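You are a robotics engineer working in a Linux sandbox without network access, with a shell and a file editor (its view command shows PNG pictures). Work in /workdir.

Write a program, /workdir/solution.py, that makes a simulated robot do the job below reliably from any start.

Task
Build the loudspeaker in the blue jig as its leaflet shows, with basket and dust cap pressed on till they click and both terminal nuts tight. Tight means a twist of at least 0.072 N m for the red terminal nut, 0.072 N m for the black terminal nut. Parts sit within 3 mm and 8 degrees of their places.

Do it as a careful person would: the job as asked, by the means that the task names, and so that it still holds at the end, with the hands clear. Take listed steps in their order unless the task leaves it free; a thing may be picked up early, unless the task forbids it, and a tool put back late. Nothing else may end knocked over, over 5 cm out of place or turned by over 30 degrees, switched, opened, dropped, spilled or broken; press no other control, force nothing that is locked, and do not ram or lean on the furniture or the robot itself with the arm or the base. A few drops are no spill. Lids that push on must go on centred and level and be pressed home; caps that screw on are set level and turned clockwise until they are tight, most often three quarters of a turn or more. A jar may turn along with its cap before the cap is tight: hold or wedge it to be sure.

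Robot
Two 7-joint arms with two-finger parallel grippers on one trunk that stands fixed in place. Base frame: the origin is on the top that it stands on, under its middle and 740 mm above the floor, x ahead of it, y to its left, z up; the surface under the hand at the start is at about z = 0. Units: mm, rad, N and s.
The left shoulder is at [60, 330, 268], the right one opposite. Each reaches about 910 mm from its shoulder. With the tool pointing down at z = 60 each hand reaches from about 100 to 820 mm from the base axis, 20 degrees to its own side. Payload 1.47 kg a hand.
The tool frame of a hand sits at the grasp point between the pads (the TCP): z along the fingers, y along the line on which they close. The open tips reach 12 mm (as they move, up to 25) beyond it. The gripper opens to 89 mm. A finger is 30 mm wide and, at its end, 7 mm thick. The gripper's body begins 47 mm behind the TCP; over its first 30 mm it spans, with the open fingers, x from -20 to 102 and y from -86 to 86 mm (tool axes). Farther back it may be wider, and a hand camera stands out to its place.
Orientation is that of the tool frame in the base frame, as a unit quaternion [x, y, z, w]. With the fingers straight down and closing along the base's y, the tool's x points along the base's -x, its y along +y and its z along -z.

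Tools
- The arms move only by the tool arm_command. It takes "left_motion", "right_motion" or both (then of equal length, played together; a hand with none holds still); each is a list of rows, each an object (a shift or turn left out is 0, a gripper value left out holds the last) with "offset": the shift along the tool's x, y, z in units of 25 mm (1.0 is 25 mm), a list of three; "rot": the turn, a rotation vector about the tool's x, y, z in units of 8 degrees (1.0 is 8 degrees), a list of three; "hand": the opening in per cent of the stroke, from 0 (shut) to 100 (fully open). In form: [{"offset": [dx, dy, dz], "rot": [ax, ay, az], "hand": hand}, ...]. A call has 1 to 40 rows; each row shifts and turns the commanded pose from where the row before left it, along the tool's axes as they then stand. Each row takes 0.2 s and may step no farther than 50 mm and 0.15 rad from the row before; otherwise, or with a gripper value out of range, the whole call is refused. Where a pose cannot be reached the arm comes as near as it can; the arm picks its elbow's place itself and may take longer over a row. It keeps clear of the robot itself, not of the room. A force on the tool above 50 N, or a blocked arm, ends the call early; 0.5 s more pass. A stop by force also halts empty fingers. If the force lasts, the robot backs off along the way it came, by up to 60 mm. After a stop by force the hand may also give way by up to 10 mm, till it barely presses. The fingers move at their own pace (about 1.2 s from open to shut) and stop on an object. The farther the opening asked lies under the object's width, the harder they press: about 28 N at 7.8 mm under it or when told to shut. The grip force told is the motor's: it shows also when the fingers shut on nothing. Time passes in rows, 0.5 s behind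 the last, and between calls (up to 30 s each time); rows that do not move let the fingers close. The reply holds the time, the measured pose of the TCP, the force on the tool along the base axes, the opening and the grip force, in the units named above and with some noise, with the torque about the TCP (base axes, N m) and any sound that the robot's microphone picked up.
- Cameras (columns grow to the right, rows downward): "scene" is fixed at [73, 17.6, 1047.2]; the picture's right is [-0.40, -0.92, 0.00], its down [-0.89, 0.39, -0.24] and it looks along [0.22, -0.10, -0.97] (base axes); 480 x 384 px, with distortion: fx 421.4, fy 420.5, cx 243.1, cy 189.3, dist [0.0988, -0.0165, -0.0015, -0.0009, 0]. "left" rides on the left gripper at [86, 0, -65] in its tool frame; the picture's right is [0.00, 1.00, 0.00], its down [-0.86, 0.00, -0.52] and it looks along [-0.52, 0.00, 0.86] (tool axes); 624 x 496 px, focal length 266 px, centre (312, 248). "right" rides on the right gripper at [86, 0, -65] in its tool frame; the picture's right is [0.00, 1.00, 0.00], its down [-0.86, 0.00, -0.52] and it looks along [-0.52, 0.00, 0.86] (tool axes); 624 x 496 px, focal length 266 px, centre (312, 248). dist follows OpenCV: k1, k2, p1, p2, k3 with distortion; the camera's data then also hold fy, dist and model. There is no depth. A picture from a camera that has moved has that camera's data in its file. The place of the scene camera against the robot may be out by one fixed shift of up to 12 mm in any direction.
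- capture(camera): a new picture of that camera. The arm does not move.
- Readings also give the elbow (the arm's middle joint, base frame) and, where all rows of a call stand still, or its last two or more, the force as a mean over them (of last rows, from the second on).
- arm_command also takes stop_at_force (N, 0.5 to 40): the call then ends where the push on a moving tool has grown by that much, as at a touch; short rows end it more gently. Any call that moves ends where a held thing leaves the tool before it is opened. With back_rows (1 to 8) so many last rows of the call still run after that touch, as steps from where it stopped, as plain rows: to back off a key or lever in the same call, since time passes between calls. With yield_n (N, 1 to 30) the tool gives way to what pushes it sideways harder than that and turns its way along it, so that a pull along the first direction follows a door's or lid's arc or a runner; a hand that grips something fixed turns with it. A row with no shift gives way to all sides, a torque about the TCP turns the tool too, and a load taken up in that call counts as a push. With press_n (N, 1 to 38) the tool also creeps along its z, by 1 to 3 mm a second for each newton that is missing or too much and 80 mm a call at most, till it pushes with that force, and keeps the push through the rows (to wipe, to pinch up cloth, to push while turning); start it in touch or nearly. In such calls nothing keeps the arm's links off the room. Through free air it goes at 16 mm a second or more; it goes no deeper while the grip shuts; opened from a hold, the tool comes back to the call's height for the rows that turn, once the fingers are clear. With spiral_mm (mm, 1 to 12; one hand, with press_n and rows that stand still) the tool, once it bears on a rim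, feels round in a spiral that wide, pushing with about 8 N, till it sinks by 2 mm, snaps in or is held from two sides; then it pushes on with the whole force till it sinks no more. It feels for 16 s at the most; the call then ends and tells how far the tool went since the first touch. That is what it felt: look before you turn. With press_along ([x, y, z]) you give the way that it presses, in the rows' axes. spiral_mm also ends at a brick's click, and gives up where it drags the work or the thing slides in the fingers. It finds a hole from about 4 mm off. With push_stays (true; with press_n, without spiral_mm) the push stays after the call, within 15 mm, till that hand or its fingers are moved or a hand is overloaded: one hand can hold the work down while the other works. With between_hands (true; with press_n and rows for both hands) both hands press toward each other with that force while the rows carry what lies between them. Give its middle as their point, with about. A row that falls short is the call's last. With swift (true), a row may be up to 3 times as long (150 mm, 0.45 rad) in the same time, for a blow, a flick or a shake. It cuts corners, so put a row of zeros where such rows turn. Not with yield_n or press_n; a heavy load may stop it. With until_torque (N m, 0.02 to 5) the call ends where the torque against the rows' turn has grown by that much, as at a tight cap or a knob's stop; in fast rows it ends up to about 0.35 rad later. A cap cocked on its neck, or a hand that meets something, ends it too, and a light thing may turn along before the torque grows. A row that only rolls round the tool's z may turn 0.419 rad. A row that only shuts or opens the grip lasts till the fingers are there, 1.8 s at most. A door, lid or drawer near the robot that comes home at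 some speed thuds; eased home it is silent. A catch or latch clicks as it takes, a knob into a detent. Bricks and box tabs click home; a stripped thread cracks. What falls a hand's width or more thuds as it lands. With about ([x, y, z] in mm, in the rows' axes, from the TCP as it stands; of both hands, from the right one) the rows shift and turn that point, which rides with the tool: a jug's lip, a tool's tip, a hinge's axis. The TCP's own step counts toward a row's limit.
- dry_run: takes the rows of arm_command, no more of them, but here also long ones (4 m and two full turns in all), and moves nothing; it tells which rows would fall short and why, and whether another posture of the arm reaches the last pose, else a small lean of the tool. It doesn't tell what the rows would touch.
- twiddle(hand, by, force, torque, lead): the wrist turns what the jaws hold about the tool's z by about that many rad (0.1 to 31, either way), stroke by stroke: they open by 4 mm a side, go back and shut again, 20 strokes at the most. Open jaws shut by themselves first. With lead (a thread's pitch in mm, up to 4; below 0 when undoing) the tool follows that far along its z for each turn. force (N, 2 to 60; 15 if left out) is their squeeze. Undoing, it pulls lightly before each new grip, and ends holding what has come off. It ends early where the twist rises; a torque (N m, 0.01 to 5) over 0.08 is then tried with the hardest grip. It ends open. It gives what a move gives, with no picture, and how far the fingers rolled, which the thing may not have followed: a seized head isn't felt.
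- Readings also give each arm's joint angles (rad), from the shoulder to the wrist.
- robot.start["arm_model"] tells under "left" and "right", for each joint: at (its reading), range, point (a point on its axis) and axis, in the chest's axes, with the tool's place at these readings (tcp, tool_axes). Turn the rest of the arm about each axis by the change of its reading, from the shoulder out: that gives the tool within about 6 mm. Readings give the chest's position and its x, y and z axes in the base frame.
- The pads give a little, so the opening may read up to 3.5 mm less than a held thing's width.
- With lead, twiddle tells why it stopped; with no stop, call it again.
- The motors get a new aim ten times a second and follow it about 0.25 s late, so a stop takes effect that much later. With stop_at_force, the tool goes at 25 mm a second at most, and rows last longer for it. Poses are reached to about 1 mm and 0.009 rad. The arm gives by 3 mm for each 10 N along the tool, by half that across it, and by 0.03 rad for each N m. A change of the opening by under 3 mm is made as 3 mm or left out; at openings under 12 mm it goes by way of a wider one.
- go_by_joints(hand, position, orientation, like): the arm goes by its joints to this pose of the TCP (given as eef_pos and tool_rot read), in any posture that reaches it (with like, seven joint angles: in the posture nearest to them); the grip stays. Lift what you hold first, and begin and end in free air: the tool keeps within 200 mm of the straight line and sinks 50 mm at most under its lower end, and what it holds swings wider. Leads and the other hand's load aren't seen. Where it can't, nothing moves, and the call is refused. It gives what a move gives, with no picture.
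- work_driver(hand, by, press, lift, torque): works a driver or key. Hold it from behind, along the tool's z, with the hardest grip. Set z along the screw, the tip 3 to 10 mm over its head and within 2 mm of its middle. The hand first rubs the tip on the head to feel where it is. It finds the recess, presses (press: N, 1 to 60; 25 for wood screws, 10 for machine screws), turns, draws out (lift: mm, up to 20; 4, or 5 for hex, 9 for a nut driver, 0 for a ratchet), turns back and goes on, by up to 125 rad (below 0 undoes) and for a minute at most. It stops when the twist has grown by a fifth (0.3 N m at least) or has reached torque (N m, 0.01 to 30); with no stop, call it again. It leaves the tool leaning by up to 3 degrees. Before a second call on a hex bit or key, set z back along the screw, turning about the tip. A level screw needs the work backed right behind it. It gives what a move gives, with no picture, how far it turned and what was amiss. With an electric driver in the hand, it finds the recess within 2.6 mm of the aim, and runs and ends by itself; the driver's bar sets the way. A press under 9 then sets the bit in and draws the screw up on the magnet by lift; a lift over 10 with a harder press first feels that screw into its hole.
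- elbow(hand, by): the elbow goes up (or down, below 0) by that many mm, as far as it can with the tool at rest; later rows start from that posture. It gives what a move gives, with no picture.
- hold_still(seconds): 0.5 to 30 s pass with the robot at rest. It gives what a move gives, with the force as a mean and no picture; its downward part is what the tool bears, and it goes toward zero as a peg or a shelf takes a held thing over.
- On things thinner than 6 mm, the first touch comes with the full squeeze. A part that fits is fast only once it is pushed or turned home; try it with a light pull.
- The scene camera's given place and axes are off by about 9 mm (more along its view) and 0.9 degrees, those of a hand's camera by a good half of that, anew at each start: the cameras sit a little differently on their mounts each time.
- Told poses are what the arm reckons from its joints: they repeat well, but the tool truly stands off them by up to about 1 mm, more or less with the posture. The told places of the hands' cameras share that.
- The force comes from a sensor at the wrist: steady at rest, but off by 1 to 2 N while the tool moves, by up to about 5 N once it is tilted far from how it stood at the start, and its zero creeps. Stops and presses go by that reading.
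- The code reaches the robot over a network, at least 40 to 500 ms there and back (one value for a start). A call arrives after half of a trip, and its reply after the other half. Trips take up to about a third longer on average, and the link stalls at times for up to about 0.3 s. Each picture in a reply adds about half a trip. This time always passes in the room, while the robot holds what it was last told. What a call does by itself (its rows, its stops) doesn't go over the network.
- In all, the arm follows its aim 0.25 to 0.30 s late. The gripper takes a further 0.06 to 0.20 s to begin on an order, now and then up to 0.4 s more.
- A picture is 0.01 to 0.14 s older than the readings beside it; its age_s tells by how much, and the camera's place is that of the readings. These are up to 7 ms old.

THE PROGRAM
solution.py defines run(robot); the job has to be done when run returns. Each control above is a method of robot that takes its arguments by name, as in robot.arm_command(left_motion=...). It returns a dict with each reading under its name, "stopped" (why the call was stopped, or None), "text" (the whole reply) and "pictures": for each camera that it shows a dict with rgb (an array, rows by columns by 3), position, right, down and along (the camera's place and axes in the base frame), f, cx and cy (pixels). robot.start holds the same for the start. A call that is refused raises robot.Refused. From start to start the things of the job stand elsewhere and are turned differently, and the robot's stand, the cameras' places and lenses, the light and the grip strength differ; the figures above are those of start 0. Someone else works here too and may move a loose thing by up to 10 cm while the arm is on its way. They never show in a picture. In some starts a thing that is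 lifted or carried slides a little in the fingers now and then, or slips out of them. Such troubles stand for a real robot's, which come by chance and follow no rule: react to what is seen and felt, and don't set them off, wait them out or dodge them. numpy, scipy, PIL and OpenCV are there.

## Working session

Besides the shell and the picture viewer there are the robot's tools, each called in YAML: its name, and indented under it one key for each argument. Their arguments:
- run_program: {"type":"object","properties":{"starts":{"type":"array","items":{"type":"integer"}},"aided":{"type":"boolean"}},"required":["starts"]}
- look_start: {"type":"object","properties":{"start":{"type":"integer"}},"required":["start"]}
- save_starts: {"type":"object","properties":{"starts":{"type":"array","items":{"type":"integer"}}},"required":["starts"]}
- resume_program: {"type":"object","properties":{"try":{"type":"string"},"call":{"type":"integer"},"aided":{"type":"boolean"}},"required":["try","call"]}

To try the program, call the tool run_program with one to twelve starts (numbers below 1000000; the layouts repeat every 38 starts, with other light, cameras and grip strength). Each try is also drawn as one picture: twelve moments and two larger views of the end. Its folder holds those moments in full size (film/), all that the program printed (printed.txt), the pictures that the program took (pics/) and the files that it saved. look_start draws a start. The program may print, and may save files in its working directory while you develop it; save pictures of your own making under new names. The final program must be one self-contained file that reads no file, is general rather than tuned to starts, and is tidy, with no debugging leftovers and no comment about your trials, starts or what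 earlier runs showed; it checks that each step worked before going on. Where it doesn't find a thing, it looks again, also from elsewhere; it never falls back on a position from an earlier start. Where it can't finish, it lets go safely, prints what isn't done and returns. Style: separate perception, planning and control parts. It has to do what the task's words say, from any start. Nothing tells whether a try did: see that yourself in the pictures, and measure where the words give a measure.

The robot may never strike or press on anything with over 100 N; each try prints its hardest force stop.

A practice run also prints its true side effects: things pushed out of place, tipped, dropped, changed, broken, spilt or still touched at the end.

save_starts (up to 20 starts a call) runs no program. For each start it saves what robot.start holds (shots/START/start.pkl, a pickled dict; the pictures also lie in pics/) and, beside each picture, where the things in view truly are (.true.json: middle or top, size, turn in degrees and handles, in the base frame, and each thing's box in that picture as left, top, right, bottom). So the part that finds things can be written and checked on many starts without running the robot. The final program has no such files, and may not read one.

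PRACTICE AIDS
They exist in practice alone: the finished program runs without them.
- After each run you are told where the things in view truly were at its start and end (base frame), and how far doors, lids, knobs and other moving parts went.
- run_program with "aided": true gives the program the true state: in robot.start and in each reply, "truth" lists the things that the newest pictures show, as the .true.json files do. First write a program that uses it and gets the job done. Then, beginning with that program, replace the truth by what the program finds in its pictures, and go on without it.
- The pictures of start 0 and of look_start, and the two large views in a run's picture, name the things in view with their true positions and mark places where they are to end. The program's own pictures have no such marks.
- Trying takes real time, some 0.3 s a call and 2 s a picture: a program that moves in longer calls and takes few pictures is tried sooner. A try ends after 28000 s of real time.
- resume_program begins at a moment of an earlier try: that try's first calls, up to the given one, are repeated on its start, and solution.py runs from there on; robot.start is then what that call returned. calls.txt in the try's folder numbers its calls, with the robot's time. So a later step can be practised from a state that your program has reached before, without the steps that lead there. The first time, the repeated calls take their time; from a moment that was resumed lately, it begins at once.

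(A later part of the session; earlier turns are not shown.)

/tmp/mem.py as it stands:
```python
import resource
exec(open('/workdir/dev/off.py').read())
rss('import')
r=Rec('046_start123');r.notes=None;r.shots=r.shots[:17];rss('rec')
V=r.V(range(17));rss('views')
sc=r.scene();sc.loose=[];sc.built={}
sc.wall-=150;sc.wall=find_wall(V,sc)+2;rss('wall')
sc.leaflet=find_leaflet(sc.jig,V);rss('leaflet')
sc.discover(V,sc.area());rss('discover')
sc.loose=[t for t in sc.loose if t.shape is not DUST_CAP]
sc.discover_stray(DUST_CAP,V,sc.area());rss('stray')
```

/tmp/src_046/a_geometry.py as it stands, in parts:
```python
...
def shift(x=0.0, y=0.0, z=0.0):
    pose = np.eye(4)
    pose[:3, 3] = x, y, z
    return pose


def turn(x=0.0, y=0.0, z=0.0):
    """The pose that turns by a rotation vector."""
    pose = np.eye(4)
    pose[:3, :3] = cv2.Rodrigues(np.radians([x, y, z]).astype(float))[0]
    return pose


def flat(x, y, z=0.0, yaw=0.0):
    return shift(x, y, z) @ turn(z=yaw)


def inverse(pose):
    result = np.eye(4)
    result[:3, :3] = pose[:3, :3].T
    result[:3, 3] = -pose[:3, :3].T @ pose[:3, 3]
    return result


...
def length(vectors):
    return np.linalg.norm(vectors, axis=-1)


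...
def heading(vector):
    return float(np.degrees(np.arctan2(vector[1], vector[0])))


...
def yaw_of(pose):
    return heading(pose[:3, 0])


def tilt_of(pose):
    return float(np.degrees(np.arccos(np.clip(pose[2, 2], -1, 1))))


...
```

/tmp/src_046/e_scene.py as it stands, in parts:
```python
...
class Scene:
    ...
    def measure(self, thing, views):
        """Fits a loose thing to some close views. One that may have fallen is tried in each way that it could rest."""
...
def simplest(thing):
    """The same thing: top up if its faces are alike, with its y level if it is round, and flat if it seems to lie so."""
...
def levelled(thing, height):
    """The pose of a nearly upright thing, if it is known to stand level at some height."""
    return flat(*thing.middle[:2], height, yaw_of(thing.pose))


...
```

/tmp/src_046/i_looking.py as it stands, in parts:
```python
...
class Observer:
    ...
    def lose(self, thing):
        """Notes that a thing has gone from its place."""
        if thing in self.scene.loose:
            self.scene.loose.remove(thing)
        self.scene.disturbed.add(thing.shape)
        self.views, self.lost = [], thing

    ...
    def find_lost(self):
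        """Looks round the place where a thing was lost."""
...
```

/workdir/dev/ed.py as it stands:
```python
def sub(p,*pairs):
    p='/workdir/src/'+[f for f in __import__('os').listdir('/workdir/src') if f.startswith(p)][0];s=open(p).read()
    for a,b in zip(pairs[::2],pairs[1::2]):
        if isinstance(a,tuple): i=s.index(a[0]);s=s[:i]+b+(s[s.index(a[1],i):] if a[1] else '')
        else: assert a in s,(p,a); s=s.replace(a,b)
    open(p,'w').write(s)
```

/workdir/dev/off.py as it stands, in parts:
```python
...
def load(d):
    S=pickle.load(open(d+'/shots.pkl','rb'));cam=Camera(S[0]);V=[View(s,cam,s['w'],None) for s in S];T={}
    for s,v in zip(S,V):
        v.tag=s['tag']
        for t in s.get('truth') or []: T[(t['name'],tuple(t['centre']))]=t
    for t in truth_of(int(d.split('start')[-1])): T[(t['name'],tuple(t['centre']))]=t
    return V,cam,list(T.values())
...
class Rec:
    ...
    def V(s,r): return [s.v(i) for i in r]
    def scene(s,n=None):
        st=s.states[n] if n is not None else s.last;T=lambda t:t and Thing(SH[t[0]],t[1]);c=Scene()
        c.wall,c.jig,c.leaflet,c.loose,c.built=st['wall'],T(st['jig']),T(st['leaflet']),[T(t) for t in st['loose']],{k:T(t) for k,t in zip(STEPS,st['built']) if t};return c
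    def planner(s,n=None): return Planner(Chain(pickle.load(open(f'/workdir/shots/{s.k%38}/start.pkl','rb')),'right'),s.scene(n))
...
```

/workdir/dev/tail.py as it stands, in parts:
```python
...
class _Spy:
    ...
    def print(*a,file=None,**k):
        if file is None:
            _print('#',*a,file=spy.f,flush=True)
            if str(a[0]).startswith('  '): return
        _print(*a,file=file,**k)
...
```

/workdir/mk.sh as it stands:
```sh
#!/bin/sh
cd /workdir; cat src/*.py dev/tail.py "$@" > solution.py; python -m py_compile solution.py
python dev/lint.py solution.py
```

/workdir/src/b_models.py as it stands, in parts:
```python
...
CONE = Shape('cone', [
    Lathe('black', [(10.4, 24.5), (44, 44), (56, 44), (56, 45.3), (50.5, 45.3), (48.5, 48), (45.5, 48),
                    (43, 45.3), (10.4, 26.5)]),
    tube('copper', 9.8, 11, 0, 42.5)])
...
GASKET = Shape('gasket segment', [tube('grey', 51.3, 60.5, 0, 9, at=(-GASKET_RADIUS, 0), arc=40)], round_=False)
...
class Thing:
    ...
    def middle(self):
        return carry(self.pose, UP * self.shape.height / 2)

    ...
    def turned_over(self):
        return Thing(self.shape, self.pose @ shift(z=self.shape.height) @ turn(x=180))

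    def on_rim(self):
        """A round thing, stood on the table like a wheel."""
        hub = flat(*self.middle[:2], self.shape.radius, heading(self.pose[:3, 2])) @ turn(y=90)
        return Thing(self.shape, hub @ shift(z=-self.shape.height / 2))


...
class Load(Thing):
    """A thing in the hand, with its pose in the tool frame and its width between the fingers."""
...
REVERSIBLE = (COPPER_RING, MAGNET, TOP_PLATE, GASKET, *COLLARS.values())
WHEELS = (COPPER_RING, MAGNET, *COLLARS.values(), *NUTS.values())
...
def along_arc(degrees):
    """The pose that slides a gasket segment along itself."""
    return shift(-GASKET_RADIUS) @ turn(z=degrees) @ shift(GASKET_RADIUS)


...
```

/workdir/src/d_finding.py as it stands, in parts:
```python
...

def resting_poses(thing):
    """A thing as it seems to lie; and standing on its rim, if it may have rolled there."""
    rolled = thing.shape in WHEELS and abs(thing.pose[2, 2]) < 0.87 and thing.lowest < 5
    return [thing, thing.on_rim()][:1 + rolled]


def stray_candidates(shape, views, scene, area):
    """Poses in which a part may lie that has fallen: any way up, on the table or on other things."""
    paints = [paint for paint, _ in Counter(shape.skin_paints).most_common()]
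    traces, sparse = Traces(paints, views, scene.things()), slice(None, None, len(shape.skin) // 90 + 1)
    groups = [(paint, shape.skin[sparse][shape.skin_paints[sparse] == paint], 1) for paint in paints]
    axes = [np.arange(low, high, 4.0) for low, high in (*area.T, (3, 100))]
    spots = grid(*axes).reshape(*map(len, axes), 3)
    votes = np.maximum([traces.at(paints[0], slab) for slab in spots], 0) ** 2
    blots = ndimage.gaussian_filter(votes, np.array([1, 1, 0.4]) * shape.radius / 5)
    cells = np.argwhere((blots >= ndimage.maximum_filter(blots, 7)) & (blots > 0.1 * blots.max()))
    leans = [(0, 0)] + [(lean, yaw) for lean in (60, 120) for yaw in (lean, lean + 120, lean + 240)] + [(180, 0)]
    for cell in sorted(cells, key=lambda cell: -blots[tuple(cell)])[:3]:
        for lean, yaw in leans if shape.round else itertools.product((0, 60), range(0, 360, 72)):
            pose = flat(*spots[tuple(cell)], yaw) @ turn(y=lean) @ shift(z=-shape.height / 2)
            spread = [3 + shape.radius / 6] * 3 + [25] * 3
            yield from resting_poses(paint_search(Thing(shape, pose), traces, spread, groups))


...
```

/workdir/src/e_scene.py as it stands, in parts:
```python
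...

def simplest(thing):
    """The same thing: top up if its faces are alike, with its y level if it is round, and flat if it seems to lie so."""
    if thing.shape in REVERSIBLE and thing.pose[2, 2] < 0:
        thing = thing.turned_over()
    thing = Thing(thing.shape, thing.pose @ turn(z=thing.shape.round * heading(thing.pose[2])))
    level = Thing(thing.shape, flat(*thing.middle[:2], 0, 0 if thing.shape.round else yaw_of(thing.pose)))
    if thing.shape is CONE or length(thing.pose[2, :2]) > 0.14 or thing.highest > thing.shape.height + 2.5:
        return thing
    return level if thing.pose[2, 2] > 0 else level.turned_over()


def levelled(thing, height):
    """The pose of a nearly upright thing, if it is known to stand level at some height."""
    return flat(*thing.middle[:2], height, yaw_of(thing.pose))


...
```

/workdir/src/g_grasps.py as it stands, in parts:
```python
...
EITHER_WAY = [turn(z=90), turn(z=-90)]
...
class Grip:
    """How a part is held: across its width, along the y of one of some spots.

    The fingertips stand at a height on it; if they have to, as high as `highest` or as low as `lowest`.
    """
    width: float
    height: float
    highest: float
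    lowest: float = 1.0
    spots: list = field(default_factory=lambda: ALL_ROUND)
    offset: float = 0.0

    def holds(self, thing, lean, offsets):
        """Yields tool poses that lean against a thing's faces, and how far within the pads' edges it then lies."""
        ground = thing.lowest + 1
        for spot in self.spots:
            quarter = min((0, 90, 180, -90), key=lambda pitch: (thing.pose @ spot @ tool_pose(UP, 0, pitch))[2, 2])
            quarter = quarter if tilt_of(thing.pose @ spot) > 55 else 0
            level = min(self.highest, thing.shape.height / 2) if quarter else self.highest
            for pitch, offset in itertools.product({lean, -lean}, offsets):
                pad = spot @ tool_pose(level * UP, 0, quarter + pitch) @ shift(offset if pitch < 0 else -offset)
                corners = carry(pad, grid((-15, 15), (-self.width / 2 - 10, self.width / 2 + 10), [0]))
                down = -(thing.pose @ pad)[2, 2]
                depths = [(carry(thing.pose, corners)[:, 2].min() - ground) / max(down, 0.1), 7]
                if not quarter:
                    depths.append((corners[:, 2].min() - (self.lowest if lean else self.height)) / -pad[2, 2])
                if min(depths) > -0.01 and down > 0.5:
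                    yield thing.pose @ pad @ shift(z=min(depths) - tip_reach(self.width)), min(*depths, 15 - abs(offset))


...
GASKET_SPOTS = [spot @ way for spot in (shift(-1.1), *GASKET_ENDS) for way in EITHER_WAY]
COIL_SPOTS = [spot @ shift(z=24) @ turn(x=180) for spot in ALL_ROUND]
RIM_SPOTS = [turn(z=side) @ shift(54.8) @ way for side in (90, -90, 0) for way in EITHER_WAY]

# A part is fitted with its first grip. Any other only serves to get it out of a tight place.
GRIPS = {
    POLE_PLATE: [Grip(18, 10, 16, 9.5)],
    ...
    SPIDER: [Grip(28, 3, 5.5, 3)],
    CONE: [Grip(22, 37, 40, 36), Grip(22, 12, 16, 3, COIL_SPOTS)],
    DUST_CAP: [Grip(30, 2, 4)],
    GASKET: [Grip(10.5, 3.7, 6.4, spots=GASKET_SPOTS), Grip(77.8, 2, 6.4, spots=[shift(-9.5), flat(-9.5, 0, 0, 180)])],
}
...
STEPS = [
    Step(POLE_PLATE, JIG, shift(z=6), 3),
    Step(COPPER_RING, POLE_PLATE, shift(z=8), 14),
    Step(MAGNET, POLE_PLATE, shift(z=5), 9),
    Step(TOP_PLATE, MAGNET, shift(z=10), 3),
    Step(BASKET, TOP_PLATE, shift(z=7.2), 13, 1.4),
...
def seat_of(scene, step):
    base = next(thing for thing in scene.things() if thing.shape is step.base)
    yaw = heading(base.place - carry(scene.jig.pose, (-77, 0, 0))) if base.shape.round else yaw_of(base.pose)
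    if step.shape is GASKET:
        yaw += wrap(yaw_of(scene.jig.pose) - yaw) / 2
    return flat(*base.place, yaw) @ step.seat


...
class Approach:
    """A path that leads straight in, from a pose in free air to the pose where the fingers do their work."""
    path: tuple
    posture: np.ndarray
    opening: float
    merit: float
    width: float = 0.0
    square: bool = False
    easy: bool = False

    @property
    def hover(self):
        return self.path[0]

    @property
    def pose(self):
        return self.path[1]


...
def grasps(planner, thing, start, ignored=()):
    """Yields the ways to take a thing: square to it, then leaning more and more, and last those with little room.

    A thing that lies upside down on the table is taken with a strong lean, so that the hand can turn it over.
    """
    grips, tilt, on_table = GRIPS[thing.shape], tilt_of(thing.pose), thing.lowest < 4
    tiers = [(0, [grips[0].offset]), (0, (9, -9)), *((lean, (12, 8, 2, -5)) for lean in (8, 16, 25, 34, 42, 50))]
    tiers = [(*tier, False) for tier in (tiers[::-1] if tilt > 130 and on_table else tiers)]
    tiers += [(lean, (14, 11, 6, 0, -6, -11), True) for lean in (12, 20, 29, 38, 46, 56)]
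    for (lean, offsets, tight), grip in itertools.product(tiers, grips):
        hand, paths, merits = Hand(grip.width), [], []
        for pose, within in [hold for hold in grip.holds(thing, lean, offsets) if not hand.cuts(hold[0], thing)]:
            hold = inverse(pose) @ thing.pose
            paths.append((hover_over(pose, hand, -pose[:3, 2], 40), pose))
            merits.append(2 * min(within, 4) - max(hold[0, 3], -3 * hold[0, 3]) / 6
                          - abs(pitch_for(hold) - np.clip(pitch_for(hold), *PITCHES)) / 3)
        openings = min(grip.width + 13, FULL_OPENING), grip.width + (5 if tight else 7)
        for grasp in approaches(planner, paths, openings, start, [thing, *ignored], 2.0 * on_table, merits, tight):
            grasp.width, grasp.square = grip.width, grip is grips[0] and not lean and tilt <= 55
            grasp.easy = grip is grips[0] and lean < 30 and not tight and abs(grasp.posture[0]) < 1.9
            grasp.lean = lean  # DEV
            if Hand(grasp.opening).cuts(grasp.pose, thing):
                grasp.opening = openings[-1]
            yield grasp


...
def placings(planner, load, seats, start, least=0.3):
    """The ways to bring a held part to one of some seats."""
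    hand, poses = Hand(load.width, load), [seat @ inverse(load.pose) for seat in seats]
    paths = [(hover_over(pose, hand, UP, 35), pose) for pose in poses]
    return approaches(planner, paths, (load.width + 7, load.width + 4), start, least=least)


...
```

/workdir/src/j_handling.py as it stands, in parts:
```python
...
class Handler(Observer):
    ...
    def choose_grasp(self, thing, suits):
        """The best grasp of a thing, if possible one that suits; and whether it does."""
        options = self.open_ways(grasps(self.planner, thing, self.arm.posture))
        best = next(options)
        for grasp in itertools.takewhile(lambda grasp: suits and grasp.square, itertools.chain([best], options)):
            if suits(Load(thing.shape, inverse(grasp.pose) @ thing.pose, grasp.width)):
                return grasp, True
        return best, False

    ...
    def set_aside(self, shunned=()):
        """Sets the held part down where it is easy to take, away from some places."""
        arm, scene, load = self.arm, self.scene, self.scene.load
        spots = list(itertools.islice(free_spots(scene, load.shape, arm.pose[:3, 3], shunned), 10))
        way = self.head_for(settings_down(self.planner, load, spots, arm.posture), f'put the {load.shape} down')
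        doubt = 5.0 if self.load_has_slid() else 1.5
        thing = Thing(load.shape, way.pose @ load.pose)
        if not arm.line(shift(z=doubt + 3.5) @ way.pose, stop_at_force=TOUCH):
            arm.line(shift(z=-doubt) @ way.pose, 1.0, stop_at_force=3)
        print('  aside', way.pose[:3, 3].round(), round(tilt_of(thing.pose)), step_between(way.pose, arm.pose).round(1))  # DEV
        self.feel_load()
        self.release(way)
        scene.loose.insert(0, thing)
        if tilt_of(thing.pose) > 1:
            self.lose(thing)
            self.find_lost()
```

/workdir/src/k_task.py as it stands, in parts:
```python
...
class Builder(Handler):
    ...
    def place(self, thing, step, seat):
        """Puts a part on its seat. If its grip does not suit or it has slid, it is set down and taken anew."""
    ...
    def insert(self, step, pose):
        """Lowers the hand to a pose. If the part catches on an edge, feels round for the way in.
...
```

View /workdir/v/a.jpg

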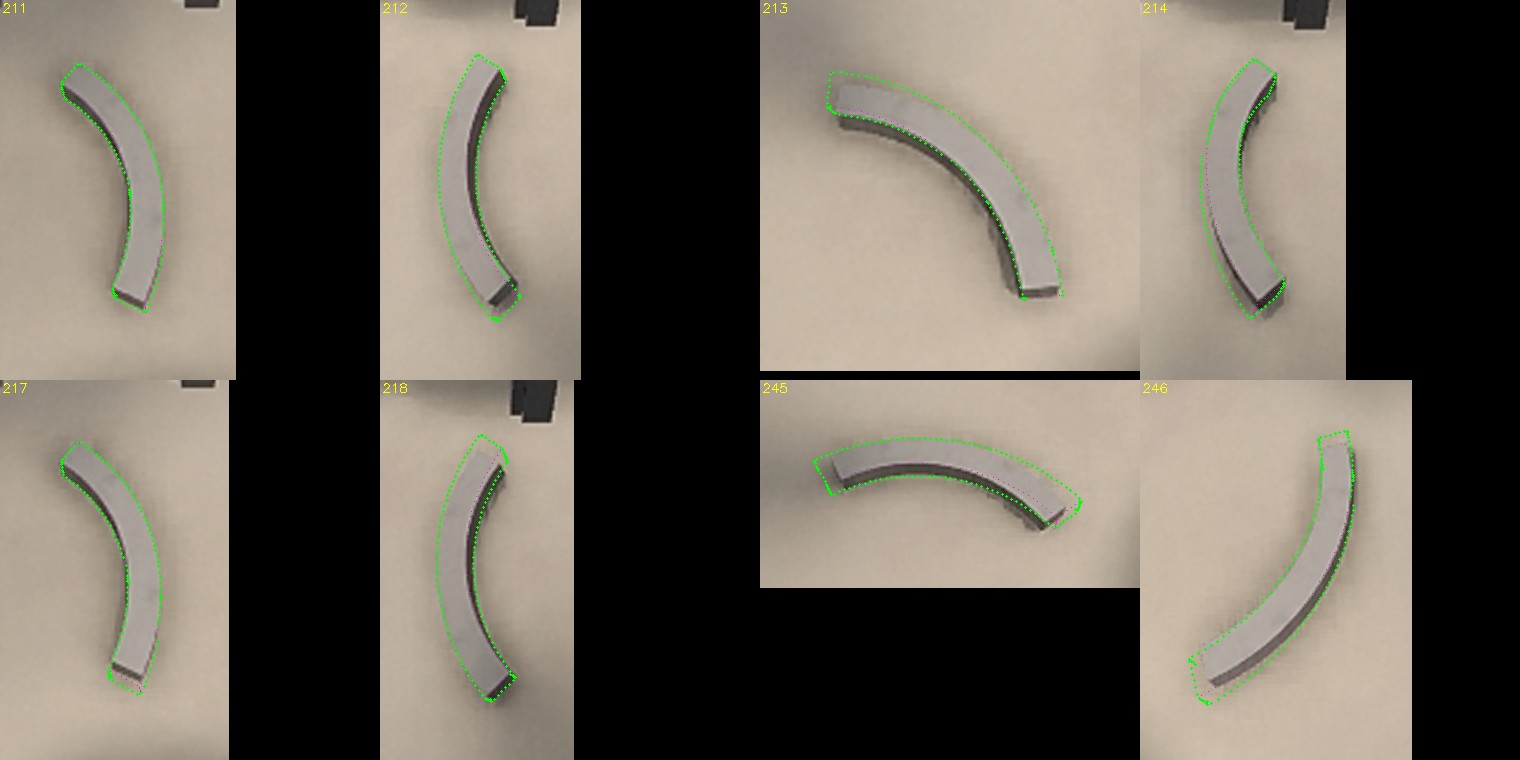

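```bash
cd /workdir; cat > /tmp/p.py <<'E'
exec(open('/workdir/dev/ed.py').read())
sub('g_', "    square: bool = False\n","    lean: float = 0.0\n    square: bool = False\n",
"            grasp.width, grasp.square = grip.width, grip is grips[0] and not lean and tilt <= 55\n",
"            grasp.width, grasp.lean, grasp.square = grip.width, lean, grip is grips[0] and not lean and tilt <= 55\n",
"            grasp.lean = lean  # DEV\n","")
sub('j_', "lambda grasp: suits and grasp.square,","lambda grasp: suits and not grasp.lean,",
"            if suits(Load(","            if grasp.square and suits(Load(",
'''        scene.loose.insert(0, thing)
        if tilt_of(thing.pose) > 1:
            self.lose(thing)
            self.find_lost()
''','''        if tilt_of(thing.pose) > 1:
            self.lose(thing)
            self.find_lost()
        else:
            scene.loose.insert(0, Thing(load.shape, levelled(thing, 0)))
''')
sub('d_', ("def resting_poses(","def stray_candidates("),'''def resting_poses(thing):
    """A thing as it seems to lie; and, if it seems to lean on the table, standing on its rim or lying flat."""
    upright, low = abs(thing.pose[2, 2]), thing.lowest < 5
    rolled, fallen = thing.shape in WHEELS and upright < 0.87, thing.shape is not CONE and 0.7 < upright < 0.9999
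    return [thing] + [thing.on_rim()] * bool(low and rolled) + [lying_flat(thing)] * bool(low and fallen)


def lying_flat(thing):
    """A thing laid flat on the table, with the same face up."""
    level = Thing(thing.shape, flat(*thing.middle[:2], 0, 0 if thing.shape.round else yaw_of(thing.pose)))
    return level if thing.pose[2, 2] > 0 else level.turned_over()


''')
sub('e_', ("def simplest(","def levelled("),'''def simplest(thing):
    """The same thing: top up if its faces are alike, with its y level if it is round, and flat if it nearly is."""
    if thing.shape in REVERSIBLE and thing.pose[2, 2] < 0:
        thing = thing.turned_over()
    thing = Thing(thing.shape, thing.pose @ turn(z=thing.shape.round * heading(thing.pose[2])))
    if thing.shape is CONE or length(thing.pose[2, :2]) > 0.14 or thing.highest > thing.shape.height + 2.5:
        return thing
    return lying_flat(thing)


''')
E
python /tmp/p.py; ./mk.sh; sed -n 205,256p src/b_models.py; cat > /tmp/a.py <<'E'
exec(open('/workdir/dev/off.py').read())
r=Rec('048_start116')
for tag,name,pose,vs,m,o in [n for n in r.notes if n[0]=='locate'][-14:]:
    sc=r.scene();t=[t for t in sc.loose if t.shape is GASKET][0];t.pose=pose
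    f,m=sc.measure(t,r.V(vs));print(round(tilt_of(pose)),f.place,round(tilt_of(f.pose)),round(m,2))
P=r.planner();t=[t for t in P.scene.loose if t.shape is GASKET][0];t.pose=f.pose
seat=shift(z=1.5)@seat_of(P.scene,STEPS[-4])
for g in itertools.takewhile(lambda g:not g.lean,grasps(P,t,r.last['q'])): print(int(g.square),len(placings(P,Load(GASKET,inverse(g.pose)@t.pose,g.width),[seat],r.last['q'])),end='; ')
E
python /tmp/a.py | grep -v either
```

```text
@dataclass(eq=False)
class Thing:
    shape: Shape
    pose: np.ndarray

    @property
    def place(self):
        return self.pose[:3, 3]

    @property
    def middle(self):
        return carry(self.pose, UP * self.shape.height / 2)

    @property
    def lowest(self):
        return self.skin()[:, 2].min()

    @property
    def highest(self):
        return self.skin()[:, 2].max()

    def skin(self):
        return carry(self.pose, self.shape.skin)

    def contains(self, points):
        points = carry(inverse(self.pose), points)
        return np.any([solid.contains(points) for solid in self.shape.solids], 0)

    def may_meet(self, eye, rays):
        return length(np.cross(rays, self.middle - eye)) < np.hypot(self.shape.radius, self.shape.height / 2)

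    def overlaps(self, other):
        """Whether it takes up the same room as another thing, and does not just rest on it."""
        raised = Thing(self.shape, shift(z=1.5) @ self.pose)
        near = apart(self.pose, other.pose) < self.shape.radius + other.shape.radius
        return near and max(raised.contains(other.skin()).mean(), other.contains(raised.skin()).mean()) > 0.12

    def turned_over(self):
        return Thing(self.shape, self.pose @ shift(z=self.shape.height) @ turn(x=180))

    def on_rim(self):
        """A round thing, stood on the table like a wheel."""
        hub = flat(*self.middle[:2], self.shape.radius, heading(self.pose[:3, 2])) @ turn(y=90)
        return Thing(self.shape, hub @ shift(z=-self.shape.height / 2))


@dataclass(eq=False)
class Load(Thing):
    """A thing in the hand, with its pose in the tool frame and its width between the fingers."""
    width: float


0 [ 327.88 -373.56   -4.15] 0 0.83
7 [ 329.45 -372.65   -1.  ] 0 0.83
0 [ 328.16 -371.63    1.15] 0 0.68
0 [ 328.97 -371.64   -3.75] 0 0.77
0 [ 328.38 -372.02   -4.19] 0 0.78
0 [ 329.94 -372.58   -3.31] 0 0.62
0 [ 329.26 -373.49   -1.45] 0 0.59
0 [ 330.34 -372.73   -2.25] 0 0.59
0 [ 327.63 -382.2    -1.42] 0 0.6
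0 [ 328.88 -377.6    -3.19] 0 0.62
0 [ 330.86 -373.23   -2.43] 0 0.65
0 [ 329.23 -373.48   -1.07] 0 0.64
0 [ 330.88 -372.69   -2.68] 0 0.57
0 [ 327.59 -380.7    -1.24] 0 0.63
1 1; 1 1; 1 1; 1 1; 1 1; 1 1; 1 1; 1 1; 
```

```bash
cd /workdir; python - <<'E'
exec(open('/workdir/dev/ed.py').read())
old=open('/tmp/src_046/d_finding.py').read();old=old[old.index('def resting_poses('):old.index('def stray_candidates(')]
sub('d_', ("def resting_poses(","def stray_candidates("),old)
sub('e_', '''    if thing.shape is CONE or length(thing.pose[2, :2]) > 0.14''','''    level = Thing(thing.shape, flat(*thing.middle[:2], 0, 0 if thing.shape.round else yaw_of(thing.pose)))
    if thing.shape is CONE or length(thing.pose[2, :2]) > 0.14''',"    return lying_flat(thing)\n","    return level if thing.pose[2, 2] > 0 else level.turned_over()\n")
E
./mk.sh; cat > /tmp/a.py <<'E'
exec(open('/workdir/dev/off.py').read())
r=Rec('048_start116')
P=r.planner();t=[t for t in P.scene.loose if t.shape is GASKET][0];t.pose=levelled(t,0)
seat=shift(z=1.5)@seat_of(P.scene,STEPS[-4])
for g in itertools.takewhile(lambda g:not g.lean,grasps(P,t,r.last['q'])): print(int(g.square),len(placings(P,Load(GASKET,inverse(g.pose)@t.pose,g.width),[seat],r.last['q'])),end='; ')
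E
python /tmp/a.py; echo; python /tmp/mem.py | grep -v found; time python /tmp/n.py | tail -30
```

```text
1 0; 1 0; 1 0; 1 0; 1 0; 1 0; 
import 107 107 0.8
rec 176 177 0.9
views 230 245 1.9
wall 229 245 2.4
leaflet 228 252 3.1
discover 230 426 20.5
stray 230 426 39.4
0 gasket segment [ 362. -466.    0.] wall -493
  grasp None 4s
  drag [42. 74.] tip [ 25. -13.  19.] y [ 0.87 -0.5   0.  ] z [-0.33 -0.58 -0.74] [166.4  17.7   0.4] route 3 10s
9 gasket segment [ 144. -499.    0.] wall -543
  grasp None 4s
  drag [96. 80.] tip [-14.  30.  17.] y [ 0. -1.  0.] z [-0.53 -0.   -0.85] [19.6  4.8 19.6] route 2 8s
10 black collar [ 345. -773.    0.] wall -793
  grasp None 7s
  no drag 56s
16 red collar [ 318. -571.    0.] wall -593
  grasp (42, 15, array([77.8, 66.2,  4.7]), 2) 3s
  drag [10. 54.] tip [-4. -4. 20.] y [-0.77  0.64 -0.  ] z [-0.51 -0.6  -0.62] [159.8  67.8   5.6] route 2 4s
31 gasket segment [ 401. -467.    0.] wall -493
  grasp (29, 10.5, array([166.8,  13.1,   1.8]), 3) 3s
  drag [15. 26.] tip [13. -2. 15.] y [ 1. -0.  0.] z [ 0.   -0.37 -0.93] [41.6 33.   8.5] route 3 9s
31 black nut [  2. -74.   0.] wall -493
  grasp (12, 20.5, array([50.9, -1.2,  2.8]), 9) 6s
  drag [ 65. -55.] tip [ 5.  3. 24.] y [ 0.5  -0.87 -0.  ] z [ 0.68  0.39 -0.62] [41.8 19.5  9.1] route 9 10s
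33 gasket segment [ 344. -576.    0.] wall -593
  grasp (50, 77.8, array([117. ,  80.3,   7.4]), 2) 2s
  drag [-10.  54.] tip [-28.   2.  21.] y [-1.  0. -0.] z [-0.   -0.79 -0.62] [74.3 74.3  9.5] route 2 10s
5 gasket segment [ 208. -431.    0.] wall -493
  grasp (50, 77.8, array([52. , 16.7,  5.6]), 4) 2s
  drag [42. 35.] tip [-9. -7. 17.] y [-0.64  0.77  0.  ] z [-0.41 -0.34 -0.85] [52.5 12.7 18.3] route 2 10s
30 red collar [  59. -157.    0.] wall -493
  grasp (25, 15, array([62.5, 16.8, 28.7]), 2) 2s
  drag [15. 26.] tip [-12. -10.  16.] y [ 0.64 -0.77  0.  ] z [-0.41 -0.34 -0.85] [67.1 29.9 17.5] route 3 6s
28 gasket segment [ 614. -462.    0.] wall -493
  grasp (34, 10.5, array([146.6,  62.1,   7. ]), 6) 1s
  drag [-42.  35.] tip [-22.   1.  17.] y [0.87 0.5  0.  ] z [ 0.26 -0.46 -0.85] [170.   25.5   8. ] route 5 7s
real	2m59.303s
user	5m46.100s
sys	0m0.440s
```

```bash
cd /workdir; python - <<'E'
exec(open('/workdir/dev/ed.py').read())
sub('g_', '''as low as `lowest`.
    """''','''as low as `lowest`.
    A makeshift grip only serves to get the part out of a tight place.
    """''',
"    offset: float = 0.0\n","    offset: float = 0.0\n    makeshift: bool = False\n",
"COIL_SPOTS =","GASKET_SHOULDERS = [along_arc(27.7 * side) @ shift(-0.65, 3 * side) @ way for side in (1, -1) for way in EITHER_WAY]\nGASKET_SPANS = [shift(-9.5), flat(-9.5, 0, 0, 180)]\nCOIL_SPOTS =",
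"# A part is fitted with its first grip. Any other only serves to get it out of a tight place.\n","",
"3, COIL_SPOTS)]","3, COIL_SPOTS, makeshift=True)]",
"Grip(10.5, 3.7, 6.4, spots=GASKET_SPOTS), Grip(77.8, 2, 6.4, spots=[shift(-9.5), flat(-9.5, 0, 0, 180)])],","Grip(10.5, 3.7, 6.4, spots=GASKET_SPOTS), Grip(10.5, 3.7, 6.4, spots=GASKET_SHOULDERS),\n             Grip(77.8, 2, 6.4, spots=GASKET_SPANS, makeshift=True)],",
"grip is grips[0] and not lean and tilt <= 55","not (grip.makeshift or lean or tilt > 55)",
"grip is grips[0] and lean < 30","not grip.makeshift and lean < 30")
E
./mk.sh; python /tmp/a.py
```

```text
1 0; 1 0; 1 0; 1 0; 1 1; 1 1; 1 1; 1 1; 1 0; 1 0; 1 0; 1 0; 
```

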